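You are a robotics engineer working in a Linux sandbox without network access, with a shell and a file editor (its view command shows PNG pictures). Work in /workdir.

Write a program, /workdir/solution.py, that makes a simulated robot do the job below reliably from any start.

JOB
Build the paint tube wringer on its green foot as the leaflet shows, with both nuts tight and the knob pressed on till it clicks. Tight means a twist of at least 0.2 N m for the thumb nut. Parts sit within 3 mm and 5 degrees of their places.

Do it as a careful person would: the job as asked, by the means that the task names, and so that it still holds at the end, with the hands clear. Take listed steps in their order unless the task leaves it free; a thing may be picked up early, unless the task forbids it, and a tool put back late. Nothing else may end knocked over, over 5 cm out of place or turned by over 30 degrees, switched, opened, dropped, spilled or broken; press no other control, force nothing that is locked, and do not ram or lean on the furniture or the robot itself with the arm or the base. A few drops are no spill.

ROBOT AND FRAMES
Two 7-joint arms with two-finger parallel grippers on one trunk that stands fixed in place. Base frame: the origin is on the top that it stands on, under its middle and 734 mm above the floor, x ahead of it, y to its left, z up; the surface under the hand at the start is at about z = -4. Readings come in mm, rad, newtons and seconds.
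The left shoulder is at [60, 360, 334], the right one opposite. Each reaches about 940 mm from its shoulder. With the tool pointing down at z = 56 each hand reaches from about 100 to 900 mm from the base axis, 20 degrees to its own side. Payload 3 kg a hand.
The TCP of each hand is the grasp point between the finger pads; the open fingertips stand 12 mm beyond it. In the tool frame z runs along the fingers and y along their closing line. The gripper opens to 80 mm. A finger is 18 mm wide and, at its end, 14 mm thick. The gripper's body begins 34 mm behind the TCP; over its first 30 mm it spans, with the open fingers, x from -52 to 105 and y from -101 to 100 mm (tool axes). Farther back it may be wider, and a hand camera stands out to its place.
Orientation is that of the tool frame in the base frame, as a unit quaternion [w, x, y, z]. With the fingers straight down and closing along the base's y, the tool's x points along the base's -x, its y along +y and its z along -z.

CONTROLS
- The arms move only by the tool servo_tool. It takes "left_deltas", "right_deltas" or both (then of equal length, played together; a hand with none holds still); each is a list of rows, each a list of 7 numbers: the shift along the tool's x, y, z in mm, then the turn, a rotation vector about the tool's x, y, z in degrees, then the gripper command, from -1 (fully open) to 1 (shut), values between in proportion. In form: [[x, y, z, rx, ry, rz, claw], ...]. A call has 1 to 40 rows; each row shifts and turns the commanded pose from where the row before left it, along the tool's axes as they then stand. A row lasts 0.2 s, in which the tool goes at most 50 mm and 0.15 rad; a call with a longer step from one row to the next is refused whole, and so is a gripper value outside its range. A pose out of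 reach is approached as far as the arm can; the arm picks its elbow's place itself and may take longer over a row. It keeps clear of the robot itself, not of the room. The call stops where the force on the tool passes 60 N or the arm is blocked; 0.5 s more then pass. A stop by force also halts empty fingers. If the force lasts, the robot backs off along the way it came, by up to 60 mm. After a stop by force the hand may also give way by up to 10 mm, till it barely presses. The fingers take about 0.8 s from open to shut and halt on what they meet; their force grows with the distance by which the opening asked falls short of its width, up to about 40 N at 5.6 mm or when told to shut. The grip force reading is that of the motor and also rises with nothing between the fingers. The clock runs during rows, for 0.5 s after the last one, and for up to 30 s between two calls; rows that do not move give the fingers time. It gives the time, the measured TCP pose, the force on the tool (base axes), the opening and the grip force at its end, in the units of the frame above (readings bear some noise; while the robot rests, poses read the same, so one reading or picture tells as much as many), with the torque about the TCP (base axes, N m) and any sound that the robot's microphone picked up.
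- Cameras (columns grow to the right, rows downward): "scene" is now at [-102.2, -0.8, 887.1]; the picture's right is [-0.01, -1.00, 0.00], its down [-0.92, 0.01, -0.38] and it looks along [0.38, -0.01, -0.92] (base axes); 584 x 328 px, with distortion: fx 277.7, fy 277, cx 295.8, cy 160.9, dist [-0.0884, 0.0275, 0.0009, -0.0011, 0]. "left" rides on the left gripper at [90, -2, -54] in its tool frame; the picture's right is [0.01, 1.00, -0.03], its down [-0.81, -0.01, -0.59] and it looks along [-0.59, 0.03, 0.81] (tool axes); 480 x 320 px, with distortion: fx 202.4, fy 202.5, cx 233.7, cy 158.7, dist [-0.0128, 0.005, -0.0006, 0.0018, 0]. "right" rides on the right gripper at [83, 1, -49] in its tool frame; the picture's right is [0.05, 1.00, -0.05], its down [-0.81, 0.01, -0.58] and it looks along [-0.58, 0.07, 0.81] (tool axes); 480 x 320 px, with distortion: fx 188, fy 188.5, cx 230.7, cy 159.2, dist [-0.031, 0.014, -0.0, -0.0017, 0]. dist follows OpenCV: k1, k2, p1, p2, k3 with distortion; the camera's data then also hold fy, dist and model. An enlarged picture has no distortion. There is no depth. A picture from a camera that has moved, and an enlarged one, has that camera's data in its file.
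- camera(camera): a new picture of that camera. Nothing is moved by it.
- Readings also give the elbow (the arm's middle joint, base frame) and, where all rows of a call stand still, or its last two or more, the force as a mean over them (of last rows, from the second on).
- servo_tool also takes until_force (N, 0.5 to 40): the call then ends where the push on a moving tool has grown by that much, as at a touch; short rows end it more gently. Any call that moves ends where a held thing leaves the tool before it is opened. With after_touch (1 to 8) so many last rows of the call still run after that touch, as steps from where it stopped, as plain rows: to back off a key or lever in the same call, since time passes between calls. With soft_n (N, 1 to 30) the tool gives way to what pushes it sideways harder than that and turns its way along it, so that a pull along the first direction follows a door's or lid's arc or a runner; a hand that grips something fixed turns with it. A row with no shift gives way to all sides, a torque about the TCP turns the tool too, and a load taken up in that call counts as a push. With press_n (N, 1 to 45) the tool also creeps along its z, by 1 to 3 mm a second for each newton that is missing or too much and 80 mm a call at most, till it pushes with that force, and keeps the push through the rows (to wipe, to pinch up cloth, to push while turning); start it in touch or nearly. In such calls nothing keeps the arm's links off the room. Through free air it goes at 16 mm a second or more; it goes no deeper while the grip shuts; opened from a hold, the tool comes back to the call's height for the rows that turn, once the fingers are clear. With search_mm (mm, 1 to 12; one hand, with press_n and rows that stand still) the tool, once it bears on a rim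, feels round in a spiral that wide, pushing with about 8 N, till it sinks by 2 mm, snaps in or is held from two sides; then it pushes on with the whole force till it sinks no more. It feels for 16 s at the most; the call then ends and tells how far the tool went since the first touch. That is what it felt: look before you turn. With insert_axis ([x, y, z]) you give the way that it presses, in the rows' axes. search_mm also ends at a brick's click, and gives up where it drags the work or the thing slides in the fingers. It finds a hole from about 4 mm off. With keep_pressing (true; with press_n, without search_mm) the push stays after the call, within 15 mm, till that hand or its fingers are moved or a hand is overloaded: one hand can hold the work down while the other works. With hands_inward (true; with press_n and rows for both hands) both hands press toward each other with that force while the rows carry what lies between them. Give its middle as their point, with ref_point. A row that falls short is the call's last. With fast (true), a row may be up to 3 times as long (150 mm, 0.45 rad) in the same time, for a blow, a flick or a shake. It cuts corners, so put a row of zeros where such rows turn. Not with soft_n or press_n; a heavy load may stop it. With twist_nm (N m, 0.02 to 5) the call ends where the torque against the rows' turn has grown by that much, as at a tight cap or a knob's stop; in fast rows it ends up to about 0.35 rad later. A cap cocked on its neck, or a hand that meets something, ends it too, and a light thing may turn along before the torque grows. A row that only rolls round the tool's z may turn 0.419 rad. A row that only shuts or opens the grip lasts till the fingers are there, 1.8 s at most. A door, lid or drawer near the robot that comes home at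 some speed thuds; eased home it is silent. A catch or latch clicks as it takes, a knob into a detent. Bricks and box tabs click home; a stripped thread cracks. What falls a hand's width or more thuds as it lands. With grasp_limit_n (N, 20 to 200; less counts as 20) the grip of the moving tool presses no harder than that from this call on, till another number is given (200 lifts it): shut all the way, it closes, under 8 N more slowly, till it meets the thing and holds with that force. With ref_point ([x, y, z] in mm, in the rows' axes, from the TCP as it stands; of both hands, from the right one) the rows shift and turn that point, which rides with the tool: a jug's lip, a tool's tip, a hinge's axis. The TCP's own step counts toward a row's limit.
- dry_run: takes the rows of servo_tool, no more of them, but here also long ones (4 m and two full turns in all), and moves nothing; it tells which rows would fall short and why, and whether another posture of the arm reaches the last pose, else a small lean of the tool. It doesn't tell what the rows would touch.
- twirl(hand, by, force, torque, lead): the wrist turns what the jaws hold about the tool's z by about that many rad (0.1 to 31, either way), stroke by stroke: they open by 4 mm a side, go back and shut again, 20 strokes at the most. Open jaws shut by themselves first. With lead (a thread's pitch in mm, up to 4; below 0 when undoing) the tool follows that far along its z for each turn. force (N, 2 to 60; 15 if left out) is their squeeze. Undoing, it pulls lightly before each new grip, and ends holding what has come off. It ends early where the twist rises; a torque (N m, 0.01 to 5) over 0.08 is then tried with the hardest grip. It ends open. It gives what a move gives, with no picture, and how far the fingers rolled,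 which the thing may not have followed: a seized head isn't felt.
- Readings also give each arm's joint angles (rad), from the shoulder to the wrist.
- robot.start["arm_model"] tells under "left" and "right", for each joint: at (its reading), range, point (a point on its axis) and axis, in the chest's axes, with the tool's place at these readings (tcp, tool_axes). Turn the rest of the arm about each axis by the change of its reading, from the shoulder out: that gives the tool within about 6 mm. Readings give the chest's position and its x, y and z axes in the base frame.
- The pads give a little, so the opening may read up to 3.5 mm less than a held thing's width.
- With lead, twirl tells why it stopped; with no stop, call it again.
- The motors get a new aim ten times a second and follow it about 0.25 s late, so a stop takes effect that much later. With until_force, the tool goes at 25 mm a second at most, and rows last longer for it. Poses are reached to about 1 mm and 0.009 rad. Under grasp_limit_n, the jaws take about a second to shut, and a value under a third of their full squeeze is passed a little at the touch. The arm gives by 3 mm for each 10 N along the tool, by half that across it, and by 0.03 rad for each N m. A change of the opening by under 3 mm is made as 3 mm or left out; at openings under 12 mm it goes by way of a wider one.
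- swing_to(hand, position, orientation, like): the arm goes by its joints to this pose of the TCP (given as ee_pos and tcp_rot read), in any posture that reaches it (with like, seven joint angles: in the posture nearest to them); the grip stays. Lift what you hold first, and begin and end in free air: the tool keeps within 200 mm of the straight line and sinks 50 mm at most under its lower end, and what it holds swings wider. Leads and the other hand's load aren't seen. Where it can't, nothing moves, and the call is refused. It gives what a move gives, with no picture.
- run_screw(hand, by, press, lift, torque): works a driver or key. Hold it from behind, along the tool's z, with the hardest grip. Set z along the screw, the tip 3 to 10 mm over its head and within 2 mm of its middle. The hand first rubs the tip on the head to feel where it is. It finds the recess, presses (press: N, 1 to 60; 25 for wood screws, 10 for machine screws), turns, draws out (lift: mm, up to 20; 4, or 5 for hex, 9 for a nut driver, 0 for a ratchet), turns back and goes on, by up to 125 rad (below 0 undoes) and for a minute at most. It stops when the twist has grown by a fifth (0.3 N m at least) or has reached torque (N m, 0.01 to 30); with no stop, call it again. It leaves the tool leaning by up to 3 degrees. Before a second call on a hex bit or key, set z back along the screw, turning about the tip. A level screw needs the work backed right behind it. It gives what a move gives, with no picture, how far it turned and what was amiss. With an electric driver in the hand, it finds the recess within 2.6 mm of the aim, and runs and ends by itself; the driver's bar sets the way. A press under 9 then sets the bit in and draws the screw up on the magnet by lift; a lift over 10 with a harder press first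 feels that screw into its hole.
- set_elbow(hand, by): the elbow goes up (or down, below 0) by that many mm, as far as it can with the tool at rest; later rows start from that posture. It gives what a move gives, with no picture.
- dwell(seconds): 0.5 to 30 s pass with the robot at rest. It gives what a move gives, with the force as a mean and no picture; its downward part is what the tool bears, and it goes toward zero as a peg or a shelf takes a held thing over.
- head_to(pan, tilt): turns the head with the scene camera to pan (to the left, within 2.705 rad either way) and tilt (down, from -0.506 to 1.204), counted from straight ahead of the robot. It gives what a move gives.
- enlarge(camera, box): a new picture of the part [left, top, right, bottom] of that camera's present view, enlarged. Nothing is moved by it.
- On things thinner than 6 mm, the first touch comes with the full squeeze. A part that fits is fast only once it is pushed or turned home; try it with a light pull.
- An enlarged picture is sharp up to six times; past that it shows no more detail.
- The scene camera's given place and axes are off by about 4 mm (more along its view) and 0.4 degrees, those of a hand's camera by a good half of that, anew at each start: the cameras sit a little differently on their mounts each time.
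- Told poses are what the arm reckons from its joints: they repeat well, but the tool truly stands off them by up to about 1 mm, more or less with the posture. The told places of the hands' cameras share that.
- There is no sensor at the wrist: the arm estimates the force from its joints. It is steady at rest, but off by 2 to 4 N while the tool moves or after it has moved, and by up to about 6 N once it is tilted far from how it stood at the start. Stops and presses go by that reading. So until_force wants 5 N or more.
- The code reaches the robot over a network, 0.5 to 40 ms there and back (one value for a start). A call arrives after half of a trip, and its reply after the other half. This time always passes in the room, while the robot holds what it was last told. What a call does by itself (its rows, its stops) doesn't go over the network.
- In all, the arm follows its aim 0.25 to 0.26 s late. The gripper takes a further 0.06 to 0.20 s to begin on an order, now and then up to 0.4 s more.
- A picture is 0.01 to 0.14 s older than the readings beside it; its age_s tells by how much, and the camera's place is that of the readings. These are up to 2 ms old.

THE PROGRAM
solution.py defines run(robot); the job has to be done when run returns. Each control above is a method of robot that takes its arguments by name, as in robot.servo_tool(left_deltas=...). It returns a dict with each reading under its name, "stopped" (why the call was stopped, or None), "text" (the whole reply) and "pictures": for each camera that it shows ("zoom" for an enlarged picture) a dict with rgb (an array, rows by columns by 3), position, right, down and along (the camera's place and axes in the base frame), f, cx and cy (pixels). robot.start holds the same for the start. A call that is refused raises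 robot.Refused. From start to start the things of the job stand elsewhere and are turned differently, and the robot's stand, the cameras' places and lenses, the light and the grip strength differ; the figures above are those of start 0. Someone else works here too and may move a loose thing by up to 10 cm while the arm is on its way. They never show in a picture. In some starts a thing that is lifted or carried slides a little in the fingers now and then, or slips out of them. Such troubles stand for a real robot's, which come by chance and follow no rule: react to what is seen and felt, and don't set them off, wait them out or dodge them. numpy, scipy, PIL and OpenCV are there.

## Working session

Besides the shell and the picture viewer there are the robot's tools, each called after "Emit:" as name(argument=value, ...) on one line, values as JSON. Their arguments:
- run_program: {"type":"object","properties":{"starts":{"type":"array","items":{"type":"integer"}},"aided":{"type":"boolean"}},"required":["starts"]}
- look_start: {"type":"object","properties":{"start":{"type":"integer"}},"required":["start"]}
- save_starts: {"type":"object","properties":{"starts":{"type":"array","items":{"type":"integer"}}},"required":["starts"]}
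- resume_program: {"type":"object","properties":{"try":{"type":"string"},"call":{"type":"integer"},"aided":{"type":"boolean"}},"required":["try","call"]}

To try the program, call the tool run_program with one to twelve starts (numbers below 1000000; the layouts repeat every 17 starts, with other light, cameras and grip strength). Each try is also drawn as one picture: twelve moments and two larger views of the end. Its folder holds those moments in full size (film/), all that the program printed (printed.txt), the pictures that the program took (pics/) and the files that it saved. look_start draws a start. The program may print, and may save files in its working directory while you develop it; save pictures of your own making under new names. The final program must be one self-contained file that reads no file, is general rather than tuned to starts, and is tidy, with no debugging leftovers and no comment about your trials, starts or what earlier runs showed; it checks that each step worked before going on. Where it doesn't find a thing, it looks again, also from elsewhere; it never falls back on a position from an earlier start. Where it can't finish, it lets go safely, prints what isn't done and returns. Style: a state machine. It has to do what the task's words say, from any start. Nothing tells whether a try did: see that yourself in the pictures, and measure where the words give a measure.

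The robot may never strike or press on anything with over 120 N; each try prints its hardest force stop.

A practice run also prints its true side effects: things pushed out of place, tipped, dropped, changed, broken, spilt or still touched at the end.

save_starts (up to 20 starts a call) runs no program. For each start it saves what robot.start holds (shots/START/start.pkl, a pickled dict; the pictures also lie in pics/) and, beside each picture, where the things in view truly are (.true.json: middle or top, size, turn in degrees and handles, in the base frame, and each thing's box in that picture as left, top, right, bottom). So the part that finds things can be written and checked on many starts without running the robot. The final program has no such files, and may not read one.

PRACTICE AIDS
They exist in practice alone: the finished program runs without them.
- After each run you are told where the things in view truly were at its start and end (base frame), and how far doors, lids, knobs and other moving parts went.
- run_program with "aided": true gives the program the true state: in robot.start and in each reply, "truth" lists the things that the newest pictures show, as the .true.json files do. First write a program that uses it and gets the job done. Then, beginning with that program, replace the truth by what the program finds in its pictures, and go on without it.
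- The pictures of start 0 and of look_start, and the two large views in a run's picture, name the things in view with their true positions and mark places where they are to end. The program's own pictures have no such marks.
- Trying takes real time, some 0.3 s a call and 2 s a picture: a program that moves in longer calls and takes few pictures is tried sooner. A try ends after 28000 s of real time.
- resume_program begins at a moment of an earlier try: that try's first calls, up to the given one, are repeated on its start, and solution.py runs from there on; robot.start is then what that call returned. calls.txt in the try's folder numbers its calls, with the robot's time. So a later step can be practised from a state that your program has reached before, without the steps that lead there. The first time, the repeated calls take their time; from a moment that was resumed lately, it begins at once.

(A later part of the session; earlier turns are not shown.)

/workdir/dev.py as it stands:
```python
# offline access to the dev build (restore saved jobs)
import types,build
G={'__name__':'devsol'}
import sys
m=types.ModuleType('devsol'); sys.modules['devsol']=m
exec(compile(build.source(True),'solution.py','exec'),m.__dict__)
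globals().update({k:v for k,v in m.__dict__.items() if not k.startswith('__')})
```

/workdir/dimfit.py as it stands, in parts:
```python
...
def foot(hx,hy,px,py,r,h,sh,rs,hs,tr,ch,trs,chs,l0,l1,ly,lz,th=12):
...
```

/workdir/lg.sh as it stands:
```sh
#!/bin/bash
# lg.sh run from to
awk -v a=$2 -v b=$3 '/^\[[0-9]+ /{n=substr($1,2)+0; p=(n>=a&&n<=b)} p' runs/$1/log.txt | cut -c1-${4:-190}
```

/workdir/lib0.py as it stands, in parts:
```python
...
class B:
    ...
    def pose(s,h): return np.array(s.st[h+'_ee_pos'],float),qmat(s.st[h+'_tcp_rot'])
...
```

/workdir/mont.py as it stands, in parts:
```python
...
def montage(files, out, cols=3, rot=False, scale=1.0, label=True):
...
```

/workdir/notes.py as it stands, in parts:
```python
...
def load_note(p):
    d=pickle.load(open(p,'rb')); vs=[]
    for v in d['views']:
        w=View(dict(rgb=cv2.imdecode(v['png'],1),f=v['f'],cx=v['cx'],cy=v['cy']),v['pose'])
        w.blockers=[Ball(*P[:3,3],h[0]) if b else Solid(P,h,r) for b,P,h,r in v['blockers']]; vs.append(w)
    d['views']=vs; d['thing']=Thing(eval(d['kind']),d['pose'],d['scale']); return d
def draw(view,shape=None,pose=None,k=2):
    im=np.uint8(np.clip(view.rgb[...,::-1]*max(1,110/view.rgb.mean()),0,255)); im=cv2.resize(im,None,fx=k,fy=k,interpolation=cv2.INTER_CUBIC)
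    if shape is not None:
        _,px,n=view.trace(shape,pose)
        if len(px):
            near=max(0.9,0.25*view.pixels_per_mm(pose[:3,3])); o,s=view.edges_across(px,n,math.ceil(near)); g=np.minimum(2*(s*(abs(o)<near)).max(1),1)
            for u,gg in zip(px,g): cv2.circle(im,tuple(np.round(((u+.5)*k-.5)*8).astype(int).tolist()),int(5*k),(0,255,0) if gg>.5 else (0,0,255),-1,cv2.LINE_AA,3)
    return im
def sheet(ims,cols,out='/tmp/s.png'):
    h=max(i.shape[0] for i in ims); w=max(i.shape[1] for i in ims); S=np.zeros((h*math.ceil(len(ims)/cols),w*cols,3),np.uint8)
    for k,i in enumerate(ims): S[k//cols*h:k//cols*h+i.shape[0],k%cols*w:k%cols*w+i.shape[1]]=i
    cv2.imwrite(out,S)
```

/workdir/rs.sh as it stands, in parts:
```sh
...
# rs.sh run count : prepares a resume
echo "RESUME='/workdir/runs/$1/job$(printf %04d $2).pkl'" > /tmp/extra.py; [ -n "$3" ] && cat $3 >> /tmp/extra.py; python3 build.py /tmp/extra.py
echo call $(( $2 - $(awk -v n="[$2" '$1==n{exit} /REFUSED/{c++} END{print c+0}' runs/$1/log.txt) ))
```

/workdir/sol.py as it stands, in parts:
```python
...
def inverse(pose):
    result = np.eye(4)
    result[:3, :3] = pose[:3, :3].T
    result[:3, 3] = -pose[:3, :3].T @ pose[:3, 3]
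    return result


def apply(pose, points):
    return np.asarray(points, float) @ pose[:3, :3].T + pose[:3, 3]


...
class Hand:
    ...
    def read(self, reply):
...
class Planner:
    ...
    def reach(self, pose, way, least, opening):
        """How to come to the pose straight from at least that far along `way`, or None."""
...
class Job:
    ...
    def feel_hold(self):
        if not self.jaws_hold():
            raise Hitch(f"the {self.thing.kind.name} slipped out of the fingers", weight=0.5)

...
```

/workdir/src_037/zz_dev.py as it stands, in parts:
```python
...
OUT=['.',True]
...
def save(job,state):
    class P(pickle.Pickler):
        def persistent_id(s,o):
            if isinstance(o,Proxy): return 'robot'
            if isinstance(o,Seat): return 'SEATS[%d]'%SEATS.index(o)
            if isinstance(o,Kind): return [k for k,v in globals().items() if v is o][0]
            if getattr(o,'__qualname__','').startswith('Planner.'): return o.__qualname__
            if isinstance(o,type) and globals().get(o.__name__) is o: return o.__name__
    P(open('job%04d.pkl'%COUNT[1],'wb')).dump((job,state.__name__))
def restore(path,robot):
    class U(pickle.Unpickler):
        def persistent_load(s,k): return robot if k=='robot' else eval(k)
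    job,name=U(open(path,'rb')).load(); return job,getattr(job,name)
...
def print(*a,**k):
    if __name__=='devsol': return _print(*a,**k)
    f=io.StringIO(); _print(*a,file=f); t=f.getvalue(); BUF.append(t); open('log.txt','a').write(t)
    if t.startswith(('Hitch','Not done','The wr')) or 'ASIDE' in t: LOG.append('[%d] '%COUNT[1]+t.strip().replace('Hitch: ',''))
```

View /tmp/s.png

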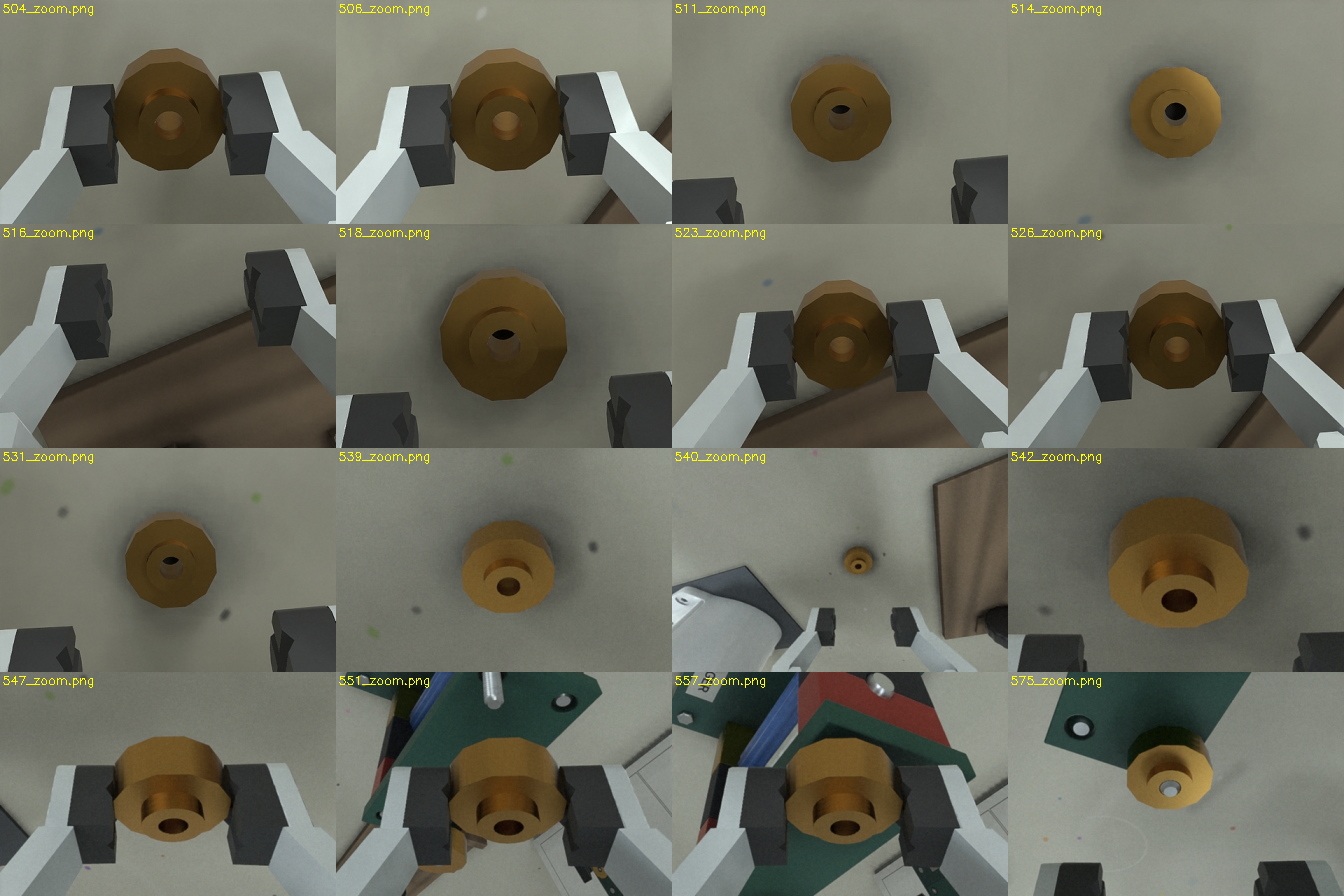

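```bash
cd /workdir; cat > pc.py <<'E'
# pc.py run call... : montage of the zoom pictures of these calls (or a range a-b)
import glob,sys,mont
run='/workdir/runs/'+sys.argv[1]
c=[int(l.split()[0]) for l in open(run+'/calls.txt') if 'enlarge' in l]
p=sorted(glob.glob(run+'/pics/*_zoom.png'),key=lambda s:int(s.split('/')[-1].split('_')[0]))
m=dict(zip(c,p)); import cv2,numpy as np
sel=[k for a in sys.argv[2:] for k in c if int(a.split('-')[0])<=k<=int(a.split('-')[-1])]
ims=[]
for k in sel:
    im=cv2.imread(m[k]); im=np.uint8(np.clip(im*max(1,100/im.mean()),0,255)); im=cv2.resize(im,(336,224) if len(sel)>6 else (480,320),interpolation=cv2.INTER_AREA); cv2.putText(im,str(k),(2,14),0,.5,(0,255,255),1); ims.append(im)
mont.montage(ims,'/tmp/s.png',4 if len(sel)>6 else 3)
E
sed -n 325,362p runs/039_start107/log.txt | cut -c1-200; awk '$1>135 && $1<420{printf "%s:%s ",$1,substr($4,1,2)}' runs/038_start108/calls.txt
```

```text
   twirl ['fingers rolled: 15.708'] 38.1
   at [-0.14  0.52 -2.81] [ 0.34  0.13 -0.89]
   STOP twirl the twist at the wrist rose to the torque asked for
   twirl ['fingers rolled: 4.782'] 37.4
   at [-0.44  0.42 -0.91] [  0.34   0.46 119.78]
[516 786s] check
   142 foot foot d [-0.3  0.   0.3] [0. 0. 0.] sup 0.76/196 0.28/20 0.695
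   143 check thumb nut d [0.4 0.  0.9] [ 0.2 -0.6  0.2] sup 0.70/71 
[520 788s] accept
[520 788s] choose
[520 798s] approach left thumb nut [  99. -226.    7.] left cost 10.6 lean 21
[522 805s] inspect
   144 part thumb nut d [ 0.3 -0.7  0.3] [0.2 0.1 1.4] sup 0.95/76 0.925
[524 806s] grasp
   145 near thumb nut d [0.7 1.5 1.1] [ 0.4 -0.2 -0.7] sup 0.80/81 
[530 811s] carry
   146 held thumb nut d [-0.4 -1.7 -1.2] [-0.3  0.  -0. ] sup 0.68/74 -0.517
   REFUSED swing_to it found no way there; nothing moved
   from [ 1.21  0.46  0.32  2.34  0.58  0.05 -1.05] to [ 0.12 -0.26  1.06  2.98  1.09  0.   -0.42] [303. 106. 150.]
[534 816s] align
   147 held thumb nut d [ 0.2 -0.3 -0. ] [ 0.  -0.1  0.1] sup 0.67/73 -0.517
   148 foot foot d [ 0.6 -0.7  0.3] [ 0.1  0.1 -0. ] sup 0.81/346 0.72/89 0.805
[539 821s] start_nut
   STOP servo_tool stopped in row 10 (left hand): the force on the tool passed its limit at 86 N (the readings are from after the stop); the commanded pose is now the measured one
   advanced 7.8 [ 14.1  -5.9 -34.2]
   149 held thumb nut d [ 0.2  0.1 -0.7] [-0.2  0.3  0.2] sup 0.66/79 0.083
[542 828s] tighten
   150 foot foot d [ 0.1 -0.9  0.5] [ 0.1  0.1 -0.1] sup 0.86/326 0.89/184 0.875
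   twirl ['fingers rolled: 18.675'] 39.1
   at [ 0.    0.36 -3.81] [   0.65   -0.57 -170.07]
   twirl ['fingers rolled: 15.708'] 39.4
   at [-0.5   0.96 -2.91] [ 0.06 -0.15 -0.15]
   STOP twirl the twist at the wrist rose to the torque asked for
   twirl ['fingers rolled: 5.672'] 40.1
   at [-0.3   0.66 -1.81] [ 0.16  0.06 45.15]
[556 985s] check
   151 foot foot d [-0.5 -0.1  0.4] [ 0.1  0.1 -0.1] sup 0.75/219 0.52/36 0.726
   152 check thumb nut d [-0.  -0.1  0.8] [-0.1  0.  -0.5] sup 0.78/71 
136:se 137:se 138:en 139:sw 140:sw 141:sw 142:dw 143:en 144:en 145:en 146:se 147:se 148:en 149:se 150:se 151:en 152:en 153:en 154:sw 155:se 156:en 157:en 158:en 159:se 160:en 161:se 162:se 163:se 164:se 165:en 166:sw 167:sw 168:dw 169:en 170:en 171:en 172:se 173:se 174:se 175:se 176:en 177:se 178:se 179:en 180:en 181:en 182:sw 183:sw 184:sw 185:se 186:en 187:en 188:en 189:dw 190:sw 191:sw 192:se 193:en 194:en 195:se 196:en 197:se 198:se 199:se 200:se 201:en 202:sw 203:sw 204:dw 205:en 206:en 207:en 208:se 209:se 210:se 211:en 212:se 213:se 214:en 215:se 216:se 217:en 218:en 219:en 220:sw 221:se 222:en 223:en 224:en 225:dw 226:sw 227:sw 228:sw 229:se 230:en 231:en 232:en 233:se 234:en 235:se 236:se 237:se 238:en 239:sw 240:dw 241:en 242:en 243:en 244:se 245:se 246:se 247:en 248:se 249:se 250:en 251:se 252:se 253:en 254:en 255:en 256:sw 257:sw 258:sw 259:se 260:en 261:en 262:en 263:sw 264:sw 265:sw 266:se 267:en 268:en 269:en 270:dw 271:sw 272:se 273:en 274:en 275:se 276:en 277:se 278:se 279:se 280:se 281:dw 282:se 283:sw 284:sw 285:en 286:en 287:en 288:en 289:en 290:sw 291:sw 292:se 293:en 294:en 295:sw 296:se 297:en 298:en 299:en 300:en 301:sw 302:se 303:en 304:en 305:sw 306:se 307:en 308:en 309:sw 310:se 311:en 312:en 313:sw 314:se 315:en 316:sw 317:sw 318:sw 319:sw 320:se 321:en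 322:en 323:sw 324:se 325:en 326:en 327:sw 328:sw 329:sw 330:se 331:en 332:sw 333:se 334:en 335:en 336:sw 337:se 338:en 339:sw 340:se 341:en 342:sw 343:sw 344:sw 345:se 346:en 347:en 348:en 349:sw 350:se 351:en 352:en 353:sw 354:se 355:en 356:en 357:sw 358:sw 359:se 360:en 361:sw 362:se 363:en 364:en 365:en 366:sw 367:sw 368:se 369:en 370:en 371:sw 372:se 373:en 374:sw 375:sw 376:se 377:en 378:sw 379:sw 380:sw 381:se 382:en 383:sw 384:sw 385:se 386:en 387:en 388:en 389:sw 390:sw 391:sw 392:se 393:en 394:en 395:en 396:sw 397:sw 398:sw 399:se 400:en 401:en 402:sw 403:sw 404:se 405:en 406:en 407:en 408:sw 409:sw 410:se 411:en 412:en 413:sw 414:sw 415:se 416:en 417:sw 418:sw 419:sw 
```

```bash
cd /workdir; python3 pc.py 038_start108 148 153 169 176 181 188 193 196 201 205 211 214 219 224 230 234 247 250 255 262
```

```text
(no output)
```

View /tmp/s.png

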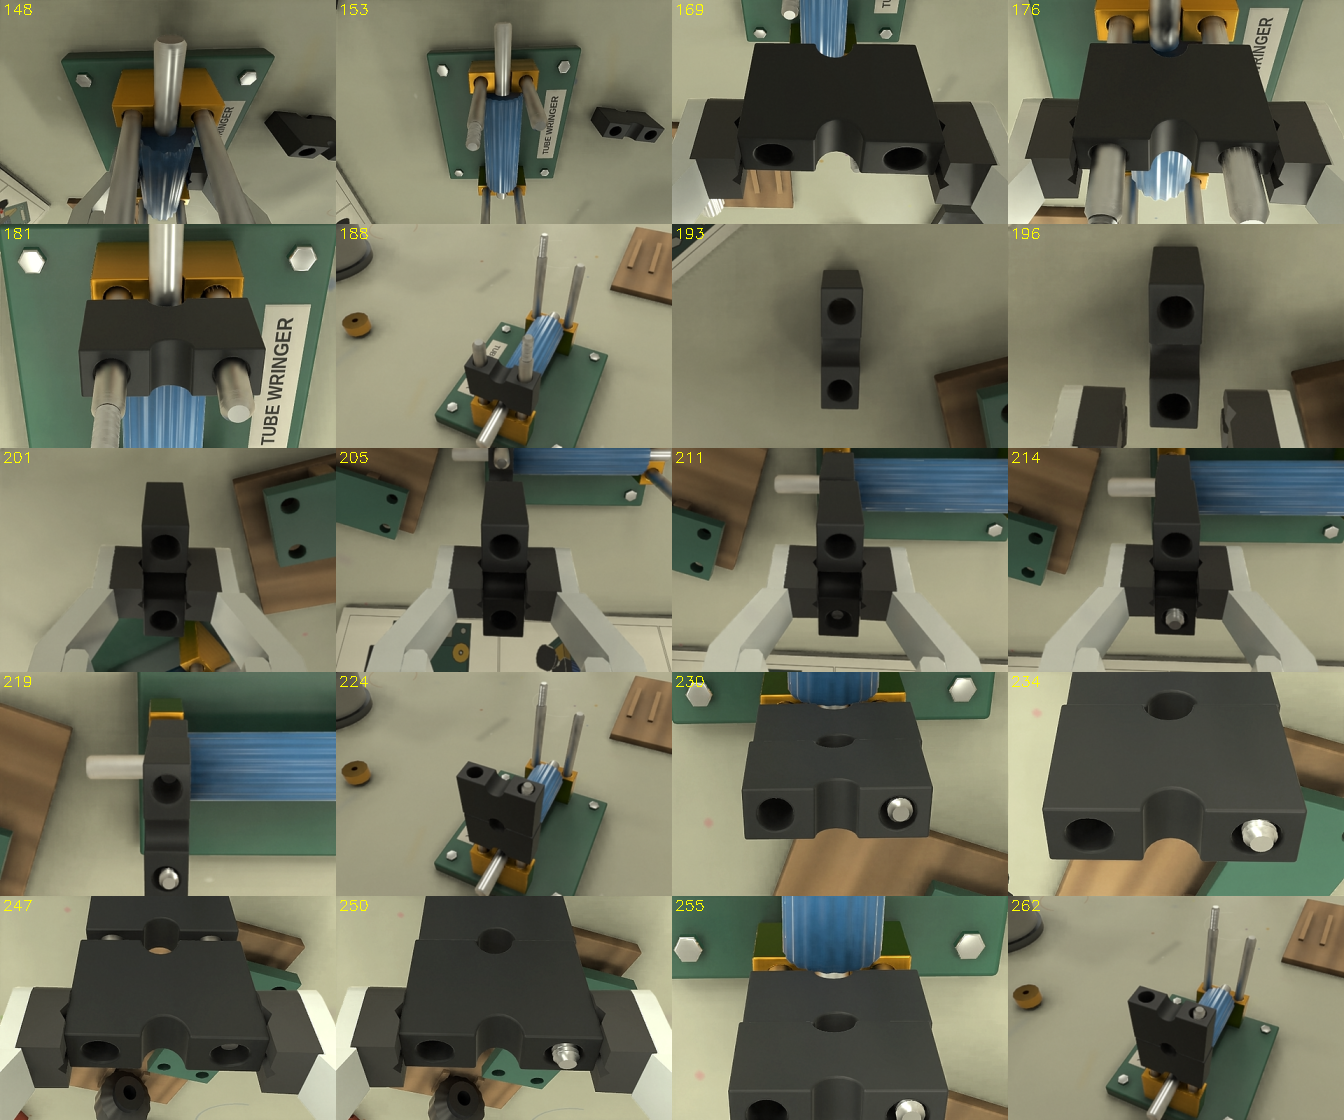

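```bash
cd /workdir; awk '$1>75 && $1<240{printf "%s:%s ",$1,substr($4,1,2)}' runs/038_start107/calls.txt;  python3 pc.py 038_start107 112-165
```

```text
76:sw 77:sw 78:en 79:en 80:en 81:en 82:en 83:en 84:sw 85:sw 86:se 87:en 88:en 89:se 90:en 91:se 92:se 93:se 94:se 95:en 96:sw 97:sw 98:dw 99:en 100:en 101:en 102:se 103:se 104:se 105:se 106:en 107:se 108:se 109:en 110:en 111:en 112:sw 113:se 114:en 115:en 116:en 117:sw 118:sw 119:sw 120:sw 121:sw 122:sw 123:se 124:en 125:en 126:se 127:en 128:se 129:se 130:se 131:se 132:en 133:sw 134:sw 135:sw 136:en 137:se 138:se 139:se 140:se 141:en 142:sw 143:sw 144:sw 145:sw 146:sw 147:sw 148:se 149:en 150:en 151:en 152:en 153:dw 154:sw 155:sw 156:sw 157:sw 158:sw 159:sw 160:se 161:en 162:en 163:en 164:en 165:en 166:en 167:en 168:en 169:dw 170:sw 171:sw 172:sw 173:sw 174:sw 175:sw 176:se 177:en 178:en 179:en 180:en 181:en 182:en 183:en 184:se 185:en 186:se 187:se 188:se 189:se 190:se 191:dw 192:se 193:sw 194:sw 195:sw 196:en 197:en 198:en 199:en 200:en 201:sw 202:sw 203:sw 204:se 205:en 206:en 207:en 208:en 209:dw 210:sw 211:sw 212:sw 213:sw 214:sw 215:sw 216:se 217:en 218:en 219:en 220:en 221:en 222:en 223:en 224:en 225:en 226:dw 227:sw 228:sw 229:sw 230:sw 231:sw 232:se 233:en 234:en 235:en 236:dw 237:sw 238:se 239:en 
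```

View /tmp/s.png

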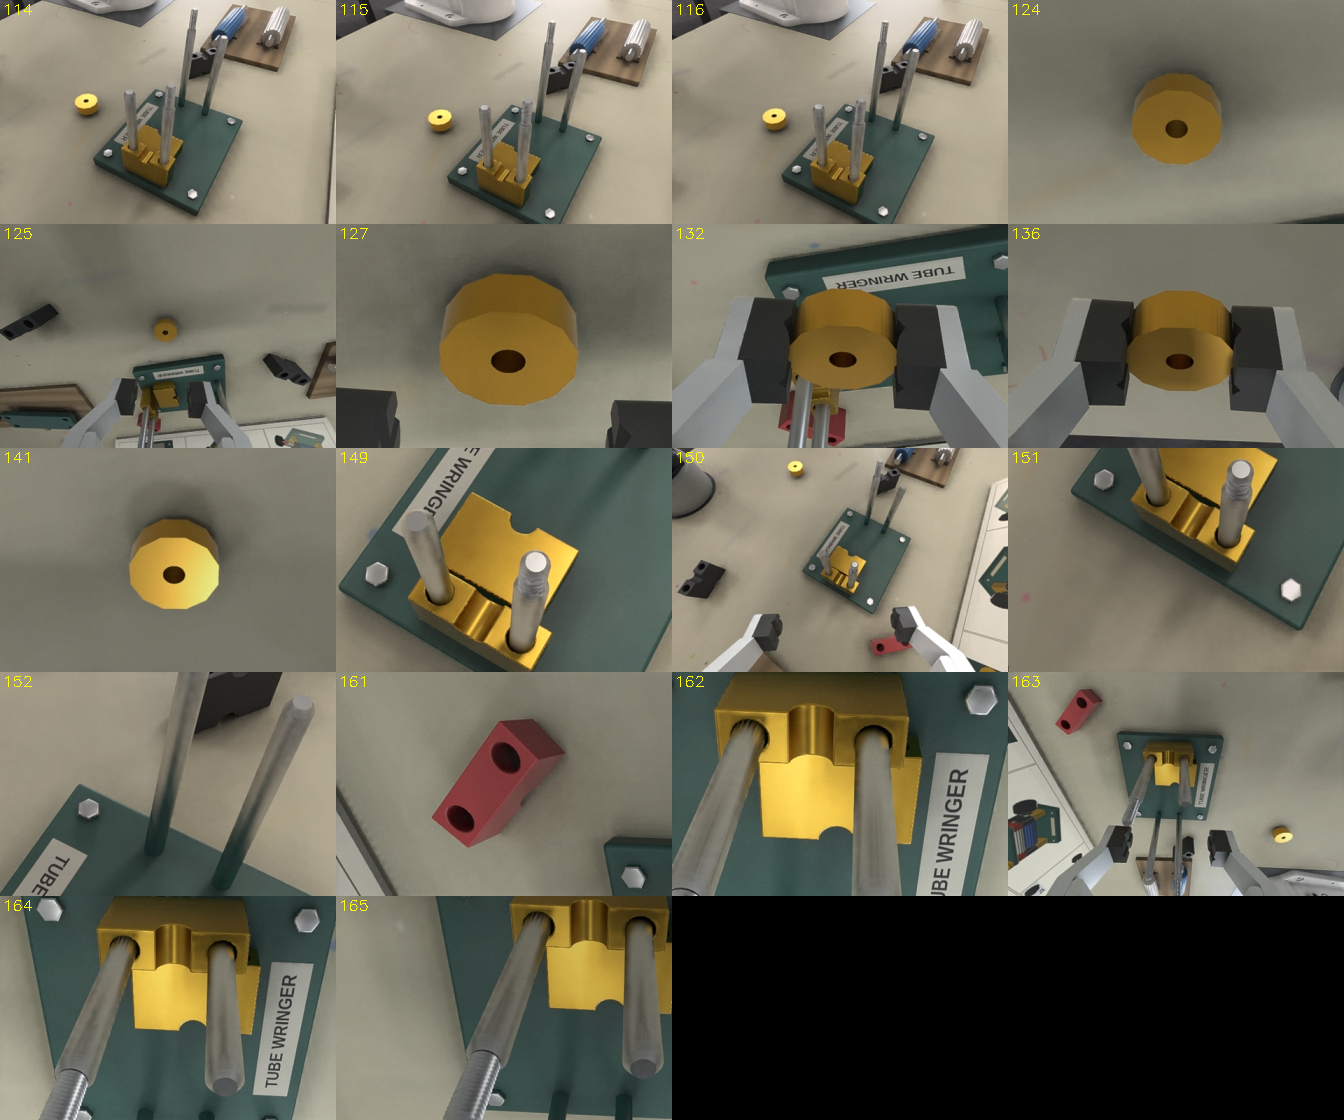

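```bash
cd /workdir; ls runs/039_start107/job*.pkl | head -20 | tr '\n' ' '; cat runs/038_start107/pics/200_zoom.json 2>/dev/null | head -c 600; python3 pc.py 038_start107 177-185 196-208 217-225 233-235; sed -n 95,230p src/a_geom.py
```

```text
runs/039_start107/job0037.pkl runs/039_start107/job0055.pkl runs/039_start107/job0070.pkl runs/039_start107/job0080.pkl runs/039_start107/job0084.pkl runs/039_start107/job0099.pkl runs/039_start107/job0101.pkl runs/039_start107/job0108.pkl runs/039_start107/job0124.pkl runs/039_start107/job0134.pkl runs/039_start107/job0138.pkl runs/039_start107/job0151.pkl runs/039_start107/job0159.pkl runs/039_start107/job0163.pkl runs/039_start107/job0179.pkl runs/039_start107/job0189.pkl runs/039_start107/job0193.pkl runs/039_start107/job0211.pkl runs/039_start107/job0221.pkl runs/039_start107/job0225.pkl     def gap(self, points):
        """Signed distance of the points from the surface, less the berth that it has to be given."""
        p = np.abs(self.local(points))
        if self.is_round:
            q = np.stack([np.hypot(p[..., 0], p[..., 1]), p[..., 2]], -1) - self.half[1:]
        else:
            q = p - self.half
        return np.linalg.norm(np.maximum(q, 0), axis=-1) + np.minimum(q.max(-1), 0) - self.berth

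    def corners(self):
        return apply(self.pose, self.half * list(itertools.product((-1, 1), repeat=3)))

    def skin(self, spacing):
        """Points all over the surface."""
        ticks = [np.linspace(-1, 1, math.ceil(2 * half / spacing) + 1) for half in self.half]
        grid = np.stack(np.meshgrid(*ticks), -1).reshape(-1, 3)
        grid = grid[np.abs(grid).max(1) == 1]
        if self.is_round:
            grid[:, :2] = unit(grid[:, :2]) * np.abs(grid[:, :2]).max(1, keepdims=True)
        return apply(self.pose, grid * self.half)

    def hides(self, eye, points, grow):
        """Which of the points the solid, grown by that much, hides from the eye."""
        half = np.maximum(self.half + grow, 1e-3)
        start = self.local(eye)
        ray = self.local(points) - start + 1e-9
        low, high = (-half - start) / ray, (half - start) / ray
        enter, leave = np.minimum(low, high), np.maximum(low, high)
        if self.is_round:
            a, b = (ray[:, :2] ** 2).sum(1), ray[:, :2] @ start[:2]
            root = np.sqrt(np.maximum(b * b - a * (start[:2] @ start[:2] - half[0] ** 2), 0))
            enter[:, 0], leave[:, 0] = (-b - root) / a, (-b + root) / a
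        return np.maximum(enter.max(1), 0) < np.minimum(leave.min(1), 1)


class Ball(Solid):
    def __init__(self, x, y, z, radius):
        super().__init__(shift(x, y, z), [radius] * 3)

    def gap(self, points):
        return np.linalg.norm(points - self.pose[:3, 3], axis=-1) - self.half[0]

    def hides(self, eye, points, grow):
        ray = points - eye
        share = np.clip(ray @ (self.pose[:3, 3] - eye) / (ray * ray).sum(1), 0, 1)
        return self.gap(eye + share[:, None] * ray) < grow


def box(low, high, berth=0.0):
    low, high = np.asarray(low, float), np.asarray(high, float)
    return Solid(shift(*(low + high) / 2), np.abs(high - low) / 2, False, berth)


def rod(x, y, radius, bottom, top, berth=0.0):
    return Solid(shift(x, y, (bottom + top) / 2), (radius, radius, abs(top - bottom) / 2), True, berth)


def gaps(points, solids, radii=0.0, far=40.0):
    """For each row of points, or of balls with these radii, the least gap to the solids, up to `far`."""
    flat = points.reshape(-1, 3)
    reach = float(far + np.max(radii))
    found = np.full(len(flat), reach)
    low, high = flat.min(0), flat.max(0)
    for solid in solids:
        middle, extent = solid.pose[:3, 3], np.abs(solid.pose[:3, :3]) @ solid.half + reach + solid.berth
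        if (middle + extent > low).all() and (middle - extent < high).all():
            near = np.flatnonzero(np.abs(flat[:, 2] - middle[2]) < extent[2])
            near = near[(np.abs(flat[near, :2] - middle[:2]) < extent[:2]).all(1)]
            found[near] = np.minimum(found[near], solid.gap(flat[near]))
    return np.minimum((found.reshape(points.shape[:-1]) - radii).min(-1), far)


def in_sight(eye, points, solids, grow=0.5):
    """Which of the points none of the solids hides from the eye."""
    return ~np.any([np.zeros(len(points), bool)] + [solid.hides(eye, points, grow) for solid in solids], axis=0)


class Shape:
    """A rigid thing in its own frame: its solids, and points along the edges that show in a picture."""

    def __init__(self, solids, spacing, clarity=1.0):
        self.solids, self.spacing = solids, spacing
        self.clarity = clarity              # under 1 where flutes or a shine blur the edges
        self.edges = np.zeros((0, 9))       # point, tangent, the side from which alone it shows or zeros
        self.flanks = np.zeros((0, 5))      # point on an axis along z, radius, growth of the radius

    def steps(self, length, least=2):
        count = max(least, round(length / self.spacing))
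        return (np.arange(count) + 0.5) / count

    def line(self, *corners):
        for a, b in zip(np.array(corners, float), np.array(corners[1:], float)):
            t = self.steps(np.linalg.norm(b - a))[:, None]
            self.edges = np.vstack([self.edges, np.hstack([a + t * (b - a), unit(b - a) + 0 * t, 0 * t * a])])

    def rectangle(self, x0, x1, y0, y1, z):
        self.line((x0, y0, z), (x1, y0, z), (x1, y1, z), (x0, y1, z), (x0, y0, z))

    def arc(self, middle, radius, u=X, v=Y, start=0.0, end=2 * math.pi, seen_from=(0, 0, 0)):
        angle = start + (end - start) * self.steps(radius * (end - start), round(2.5 * (end - start)))[:, None]
        points = middle + radius * (np.cos(angle) * u + np.sin(angle) * v)
        tangents = np.cos(angle) * v - np.sin(angle) * u
        self.edges = np.vstack([self.edges, np.hstack([points, tangents, 0 * points + seen_from])])

    def lathe(self, x, y, *profile, weight=1.0):
        """The outline of a turned surface, from (z, radius) pairs."""
        for (z0, r0), (z1, r1) in zip(profile, profile[1:]):
            rows = [(x, y, z0 + t * (z1 - z0), r0 + t * (r1 - r0), (r1 - r0) / (z1 - z0))
                    for t in self.steps(weight * abs(z1 - z0))]
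            self.flanks = np.vstack([self.flanks, rows])

    def scaled(self, factor):
        result = Shape([Solid(nudged(s.pose, (factor - 1) * s.pose[:3, 3]), factor * s.half, s.is_round)
                        for s in self.solids], self.spacing, self.clarity)
        result.edges = self.edges * ([factor] * 3 + [1] * 6)
        result.flanks = self.flanks * ([factor] * 4 + [1])
        return result

    def at(self, pose):
        return [solid.moved(pose) for solid in self.solids]

    def outline(self, eye):
        """Points and tangents of the edges that show from the eye, all in the shape's frame."""
        middle, radius, growth = self.flanks[:, :3], self.flanks[:, 3], self.flanks[:, 4]
        sight = eye - middle
        cosine = (radius + growth * sight[:, 2]) / (np.hypot(sight[:, 0], sight[:, 1]) + 1e-9)
        rows = [self.edges[((eye - self.edges[:, :3]) * self.edges[:, 6:]).sum(1) >= 0, :6]]
        for side in (-1, 1):
            angle = np.arctan2(sight[:, 1], sight[:, 0]) + side * np.arccos(np.clip(cosine, -1, 1))
            out = np.stack([np.cos(angle), np.sin(angle), 0 * angle], -1)
            flank = np.hstack([middle + radius[:, None] * out, unit(Z + growth[:, None] * out)])
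            rows.append(flank[np.abs(cosine) < 1])
        rows = np.vstack(rows)
        rows = rows[in_sight(eye, rows[:, :3], self.solids, -0.2)]
        return rows[:, :3], rows[:, 3:]
```

View /tmp/s.png

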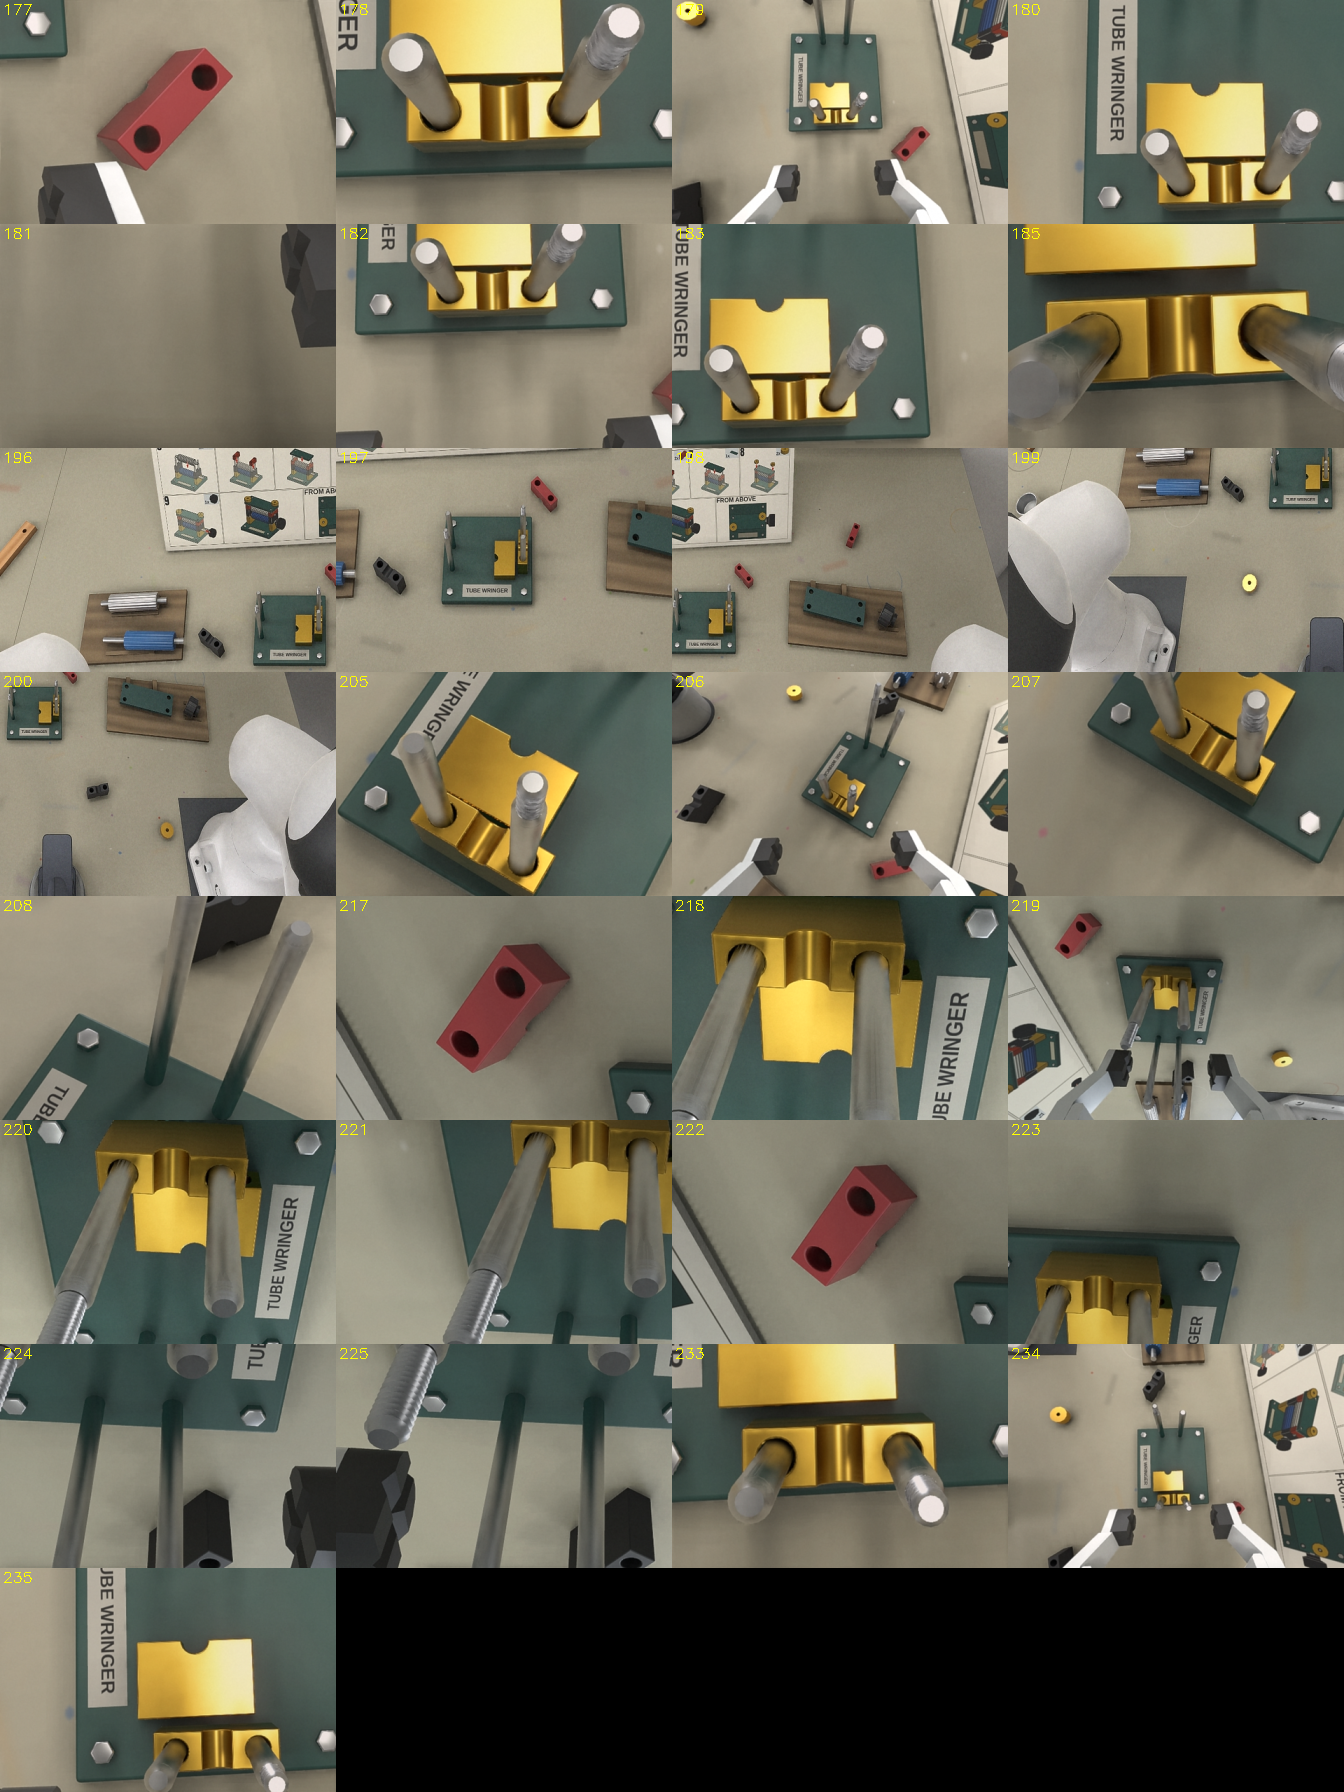

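```bash
cd /workdir; python3 - <<'E'
import glob,re
from dev import *
import dev
dev.OUT[0]='/tmp'
for f in sorted(glob.glob('runs/03[2-9]_*/log.txt')):
    L=open(f).read().split('\n')
    for i,l in enumerate(L):
        if 'slipped out' in l:
            st=[x for x in L[:i] if x.startswith('[')][-1]; nx=[x for x in L[i:] if x.startswith('[')][0]
            stop=[x for x in L[max(0,i-6):i] if 'STOP' in x]
            n=int(nx[1:].split()[0])
            try:
                job,_=restore(f.replace('log.txt','job%04d.pkl'%n),None)
                p=apply(inverse(job.room.foot.pose),job.hand.pose[:3,3]).round(); g=apply(inverse(job.room.foot.pose),job.plan.reach.pose[:3,3]).round()
            except Exception as e: p=g=None
            print(f[5:-8],l[11:24],st,stop[-1][8:22] if stop else '',g,p)
E
```

```text
032_start13 bridge plate  [367 584s] carry swing_to stopp [  61. -291.   16.] [  59. -146.  168.]
032_start2 bridge plate  [377 780s] carry servo_tool sto [  24. -251.   20.] [  26. -252.   86.]
032_start2 bridge plate  [402 802s] carry servo_tool sto [  24. -253.   20.] [  25. -253.   86.]
032_start2 bridge plate  [457 865s] carry servo_tool sto [  70. -177.   10.] [  56. -175.   73.]
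032_start2 bridge plate  [486 889s] carry servo_tool sto [  54. -174.   10.] [  55. -174.   74.]
032_start2 bridge plate  [547 944s] carry swing_to stopp [  93. -132.    4.] [114. -60.  98.]
032_start28 brass saddle  [124 226s] carry servo_tool sto [ 40. -84.  18.] [  39. -102.   81.]
032_start30 top block sli [286 429s] carry servo_tool sto [-32. 101.   7.] [-31. 102.  72.]
032_start8 thumb nut sli [448 696s] carry swing_to stopp [ 263. -304.    3.] [ 241. -229.  248.]
036_start38 brass saddle  [88 123s] carry swing_to stopp [-137. -129.   16.] [-47. -89. 131.]
037_start49 brass saddle  [88 118s] carry swing_to stopp [-197.  111.   17.] [-114.   96.   95.]
037_start54 brass saddle  [255 461s] carry swing_to stopp [-179.  262.   18.] [-160.  241.   97.]
039_start103 thumb nut sli [367 471s] carry servo_tool sto [-118. -199.    2.] [-106. -190.   66.]
039_start103 thumb nut sli [393 501s] carry servo_tool sto [-105. -189.    2.] [ -89. -173.   95.]
039_start103 thumb nut sli [442 565s] carry servo_tool sto [ -63. -144.    2.] [ -63. -145.   67.]
039_start107 brass saddle  [99 104s] carry servo_tool sto [-221.  159.   17.] [-219.  158.   81.]
039_start107 top block sli [263 329s] carry swing_to stopp [ 88. -80.   4.] [ 51. -66. 162.]
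039_start107 bridge plate  [437 556s] carry swing_to stopp [  26. -256.   15.] [  40. -127.  170.]
```

```bash
cd /workdir; ./lg.sh 039_start104 130 206 150 | grep -v "^\[.*\(recover\|carry\|lower\)"; python3 - <<'E'
from notes import *
ims=[]
for r,ns in (('037_start54',(58,60,65)),('039_start104',(48,50,55))):
    for n in ns:
        d=load_note('runs/%s/n%03d.pkl'%(r,n)); ims.append(draw(d['views'][0],d['thing'].shape,d['pose'],1))
sheet(ims,3)
E
```

```text
[131 215s] choose
[131 239s] approach left brass saddle [ 180. -293.    3.] right cost 13.9 lean 49
[133 251s] inspect
   041 part brass saddle d [ 0.5 -0.7 -0.5] [-0.3  0.5 -0. ] sup 0.88/171 0.816
   042 scan_black spacer block [ 180.2 -293.2    3.9] [  0.4   0.2 133.5] sup 0.79/112 [0.68 0.28 0.  ]
[136 253s] grasp
   043 near brass saddle d [ 0.  -0.  -0.5] [-0.1 -0.2  0.2] sup 0.72/168 
   044 held brass saddle d [-3.1  0.7  0. ] [-0.5 -5.5  0.3] sup 0.70/96 0.046
[145 269s] align
   045 held brass saddle d [ 0.4  0.1 -0.2] [-0.3 -2.2  0. ] sup 0.67/94 0.046
   046 foot foot d [ 0.8 -0.1  0.8] [-0.1 -0.1 -0. ] sup 0.86/282 0.91/109 0.879
   STOP servo_tool stopped in row 6 (right hand): the force on the tool changed by as much as was asked; the commanded pose now lies on the row's line
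   advanced 94.7 [ 2.6 -0.8  0. ]
   047 held brass saddle d [ 0.2 -0.2 -0.1] [ 0.1 -1.  -0.1] sup 0.68/94 0.046
   STOP servo_tool stopped in row 4 (right hand): the force on the tool changed by as much as was asked; the commanded pose now lies on the row's line
   advanced 94.3 [ 1.8 -2.5  0.1]
   048 held brass saddle d [-0.1  0.  -0.1] [-0.1  0.  -0. ] sup 0.70/94 0.046
   lowered [-0.1 -0.1 94.2] [ 0.5 -0.2  0. ] [ 1.8 -2.5  0.1]
Hitch: the left brass saddle caught on its way down.
   049 held brass saddle d [ 0.2 -0.1 -0.1] [ 0.1 -0.5 -0. ] sup 0.72/94 0.046
[160 300s] align
   050 held brass saddle d [0.  0.2 0.2] [-0.4 -0.   0. ] sup 0.78/94 0.046
   051 foot foot d [ 0.8 -0.1  0.7] [-0.1 -0.1 -0.1] sup 0.85/283 0.91/106 0.871
   STOP servo_tool stopped in row 6 (right hand): the force on the tool changed by as much as was asked; the commanded pose now lies on the row's line
   advanced 79.2 [ 1.4  0.1 -0.1]
   052 held brass saddle d [ 0.1 -0.3 -0.2] [ 0.2  0.3 -0. ] sup 0.70/92 0.046
   STOP servo_tool stopped in row 4 (right hand): the force on the tool changed by as much as was asked; the commanded pose now lies on the row's line
   advanced 79.3 [ 3.  -1.1 -0.1]
   053 held brass saddle d [-0.6 -0.1  0.4] [-0.   0.1 -0.1] sup 0.73/95 0.046
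   lowered [ 1.3 -0.6 79.7] [ 0.3 -0.1 -0. ] [ 3.  -1.1 -0.1]
Hitch: the left brass saddle caught on its way down.
   054 held brass saddle d [ 0.3 -0.1 -0.4] [-0.1 -0.2  0.1] sup 0.73/107 0.046
[175 331s] align
   055 held brass saddle d [ 0.2 -0.1  0.1] [-0.3 -0.2 -0. ] sup 0.72/106 0.046
   056 foot foot d [ 0.6 -0.3  0.9] [-0.1 -0.1 -0.1] sup 0.87/281 0.90/104 0.884
   STOP servo_tool stopped in row 6 (right hand): the force on the tool changed by as much as was asked; the commanded pose now lies on the row's line
   advanced 79.0 [ 2.5 -1.9 -0.1]
   057 held brass saddle d [ 0.   0.1 -0.3] [-0.6  0.7 -0. ] sup 0.72/96 0.046
   STOP servo_tool stopped in row 4 (right hand): the force on the tool changed by as much as was asked; the commanded pose now lies on the row's line
   advanced 78.8 [ 2.9 -2.2  0.9]
   058 held brass saddle d [ 0.1 -0.2  0.5] [-0.8 -0.2  0. ] sup 0.69/104 0.046
   lowered [ 0.1 -0.4 79.4] [ 1.1  0.1 -0. ] [ 2.9 -2.2  0.9]
Hitch: the left brass saddle caught on its way down.
   059 held brass saddle d [-0.6 -0.  -0.1] [-1.  -0.6 -0.1] sup 0.76/126 0.046
[190 363s] align
   060 held brass saddle d [-1.1 -0.4  1.8] [ 0.4  7.8 -0. ] sup 0.82/129 0.046
   061 foot foot d [ 0.6 -0.1  0.5] [-0.1 -0.1 -0.1] sup 0.84/286 0.89/100 0.862
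   STOP servo_tool stopped in row 10 (right hand): the force on the tool changed by as much as was asked; the commanded pose now lies on the row's lin
   advanced 61.1 [ 4.1 -4.1 -0.4]
   062 held brass saddle d [ 0.1  0.3 -0.1] [ 0.2 -0.1  0.6] sup 0.75/124 0.046
   STOP servo_tool stopped in row 4 (right hand): the force on the tool changed by as much as was asked; the commanded pose now lies on the row's line
   advanced 62.5 [ 4.2 -1.1 -1. ]
   063 held brass saddle d [ 0.1 -0.  -0.1] [-0.  -0.9 -0.3] sup 0.66/125 0.046
   lowered [-0.6 -0.1 62.4] [-0.2  0.7 -0.2] [ 4.2 -1.1 -1. ]
Hitch: the left brass saddle caught on its way down.
   064 held brass saddle d [-0.2  0.1  0.1] [0.  0.7 0.3] sup 0.78/125 0.046
Hitch: the brass saddle has to be taken anew.
   065 held brass saddle d [-0.1 -0.   0.1] [-0.   0.8  0. ] sup 0.72/125 0.046
```

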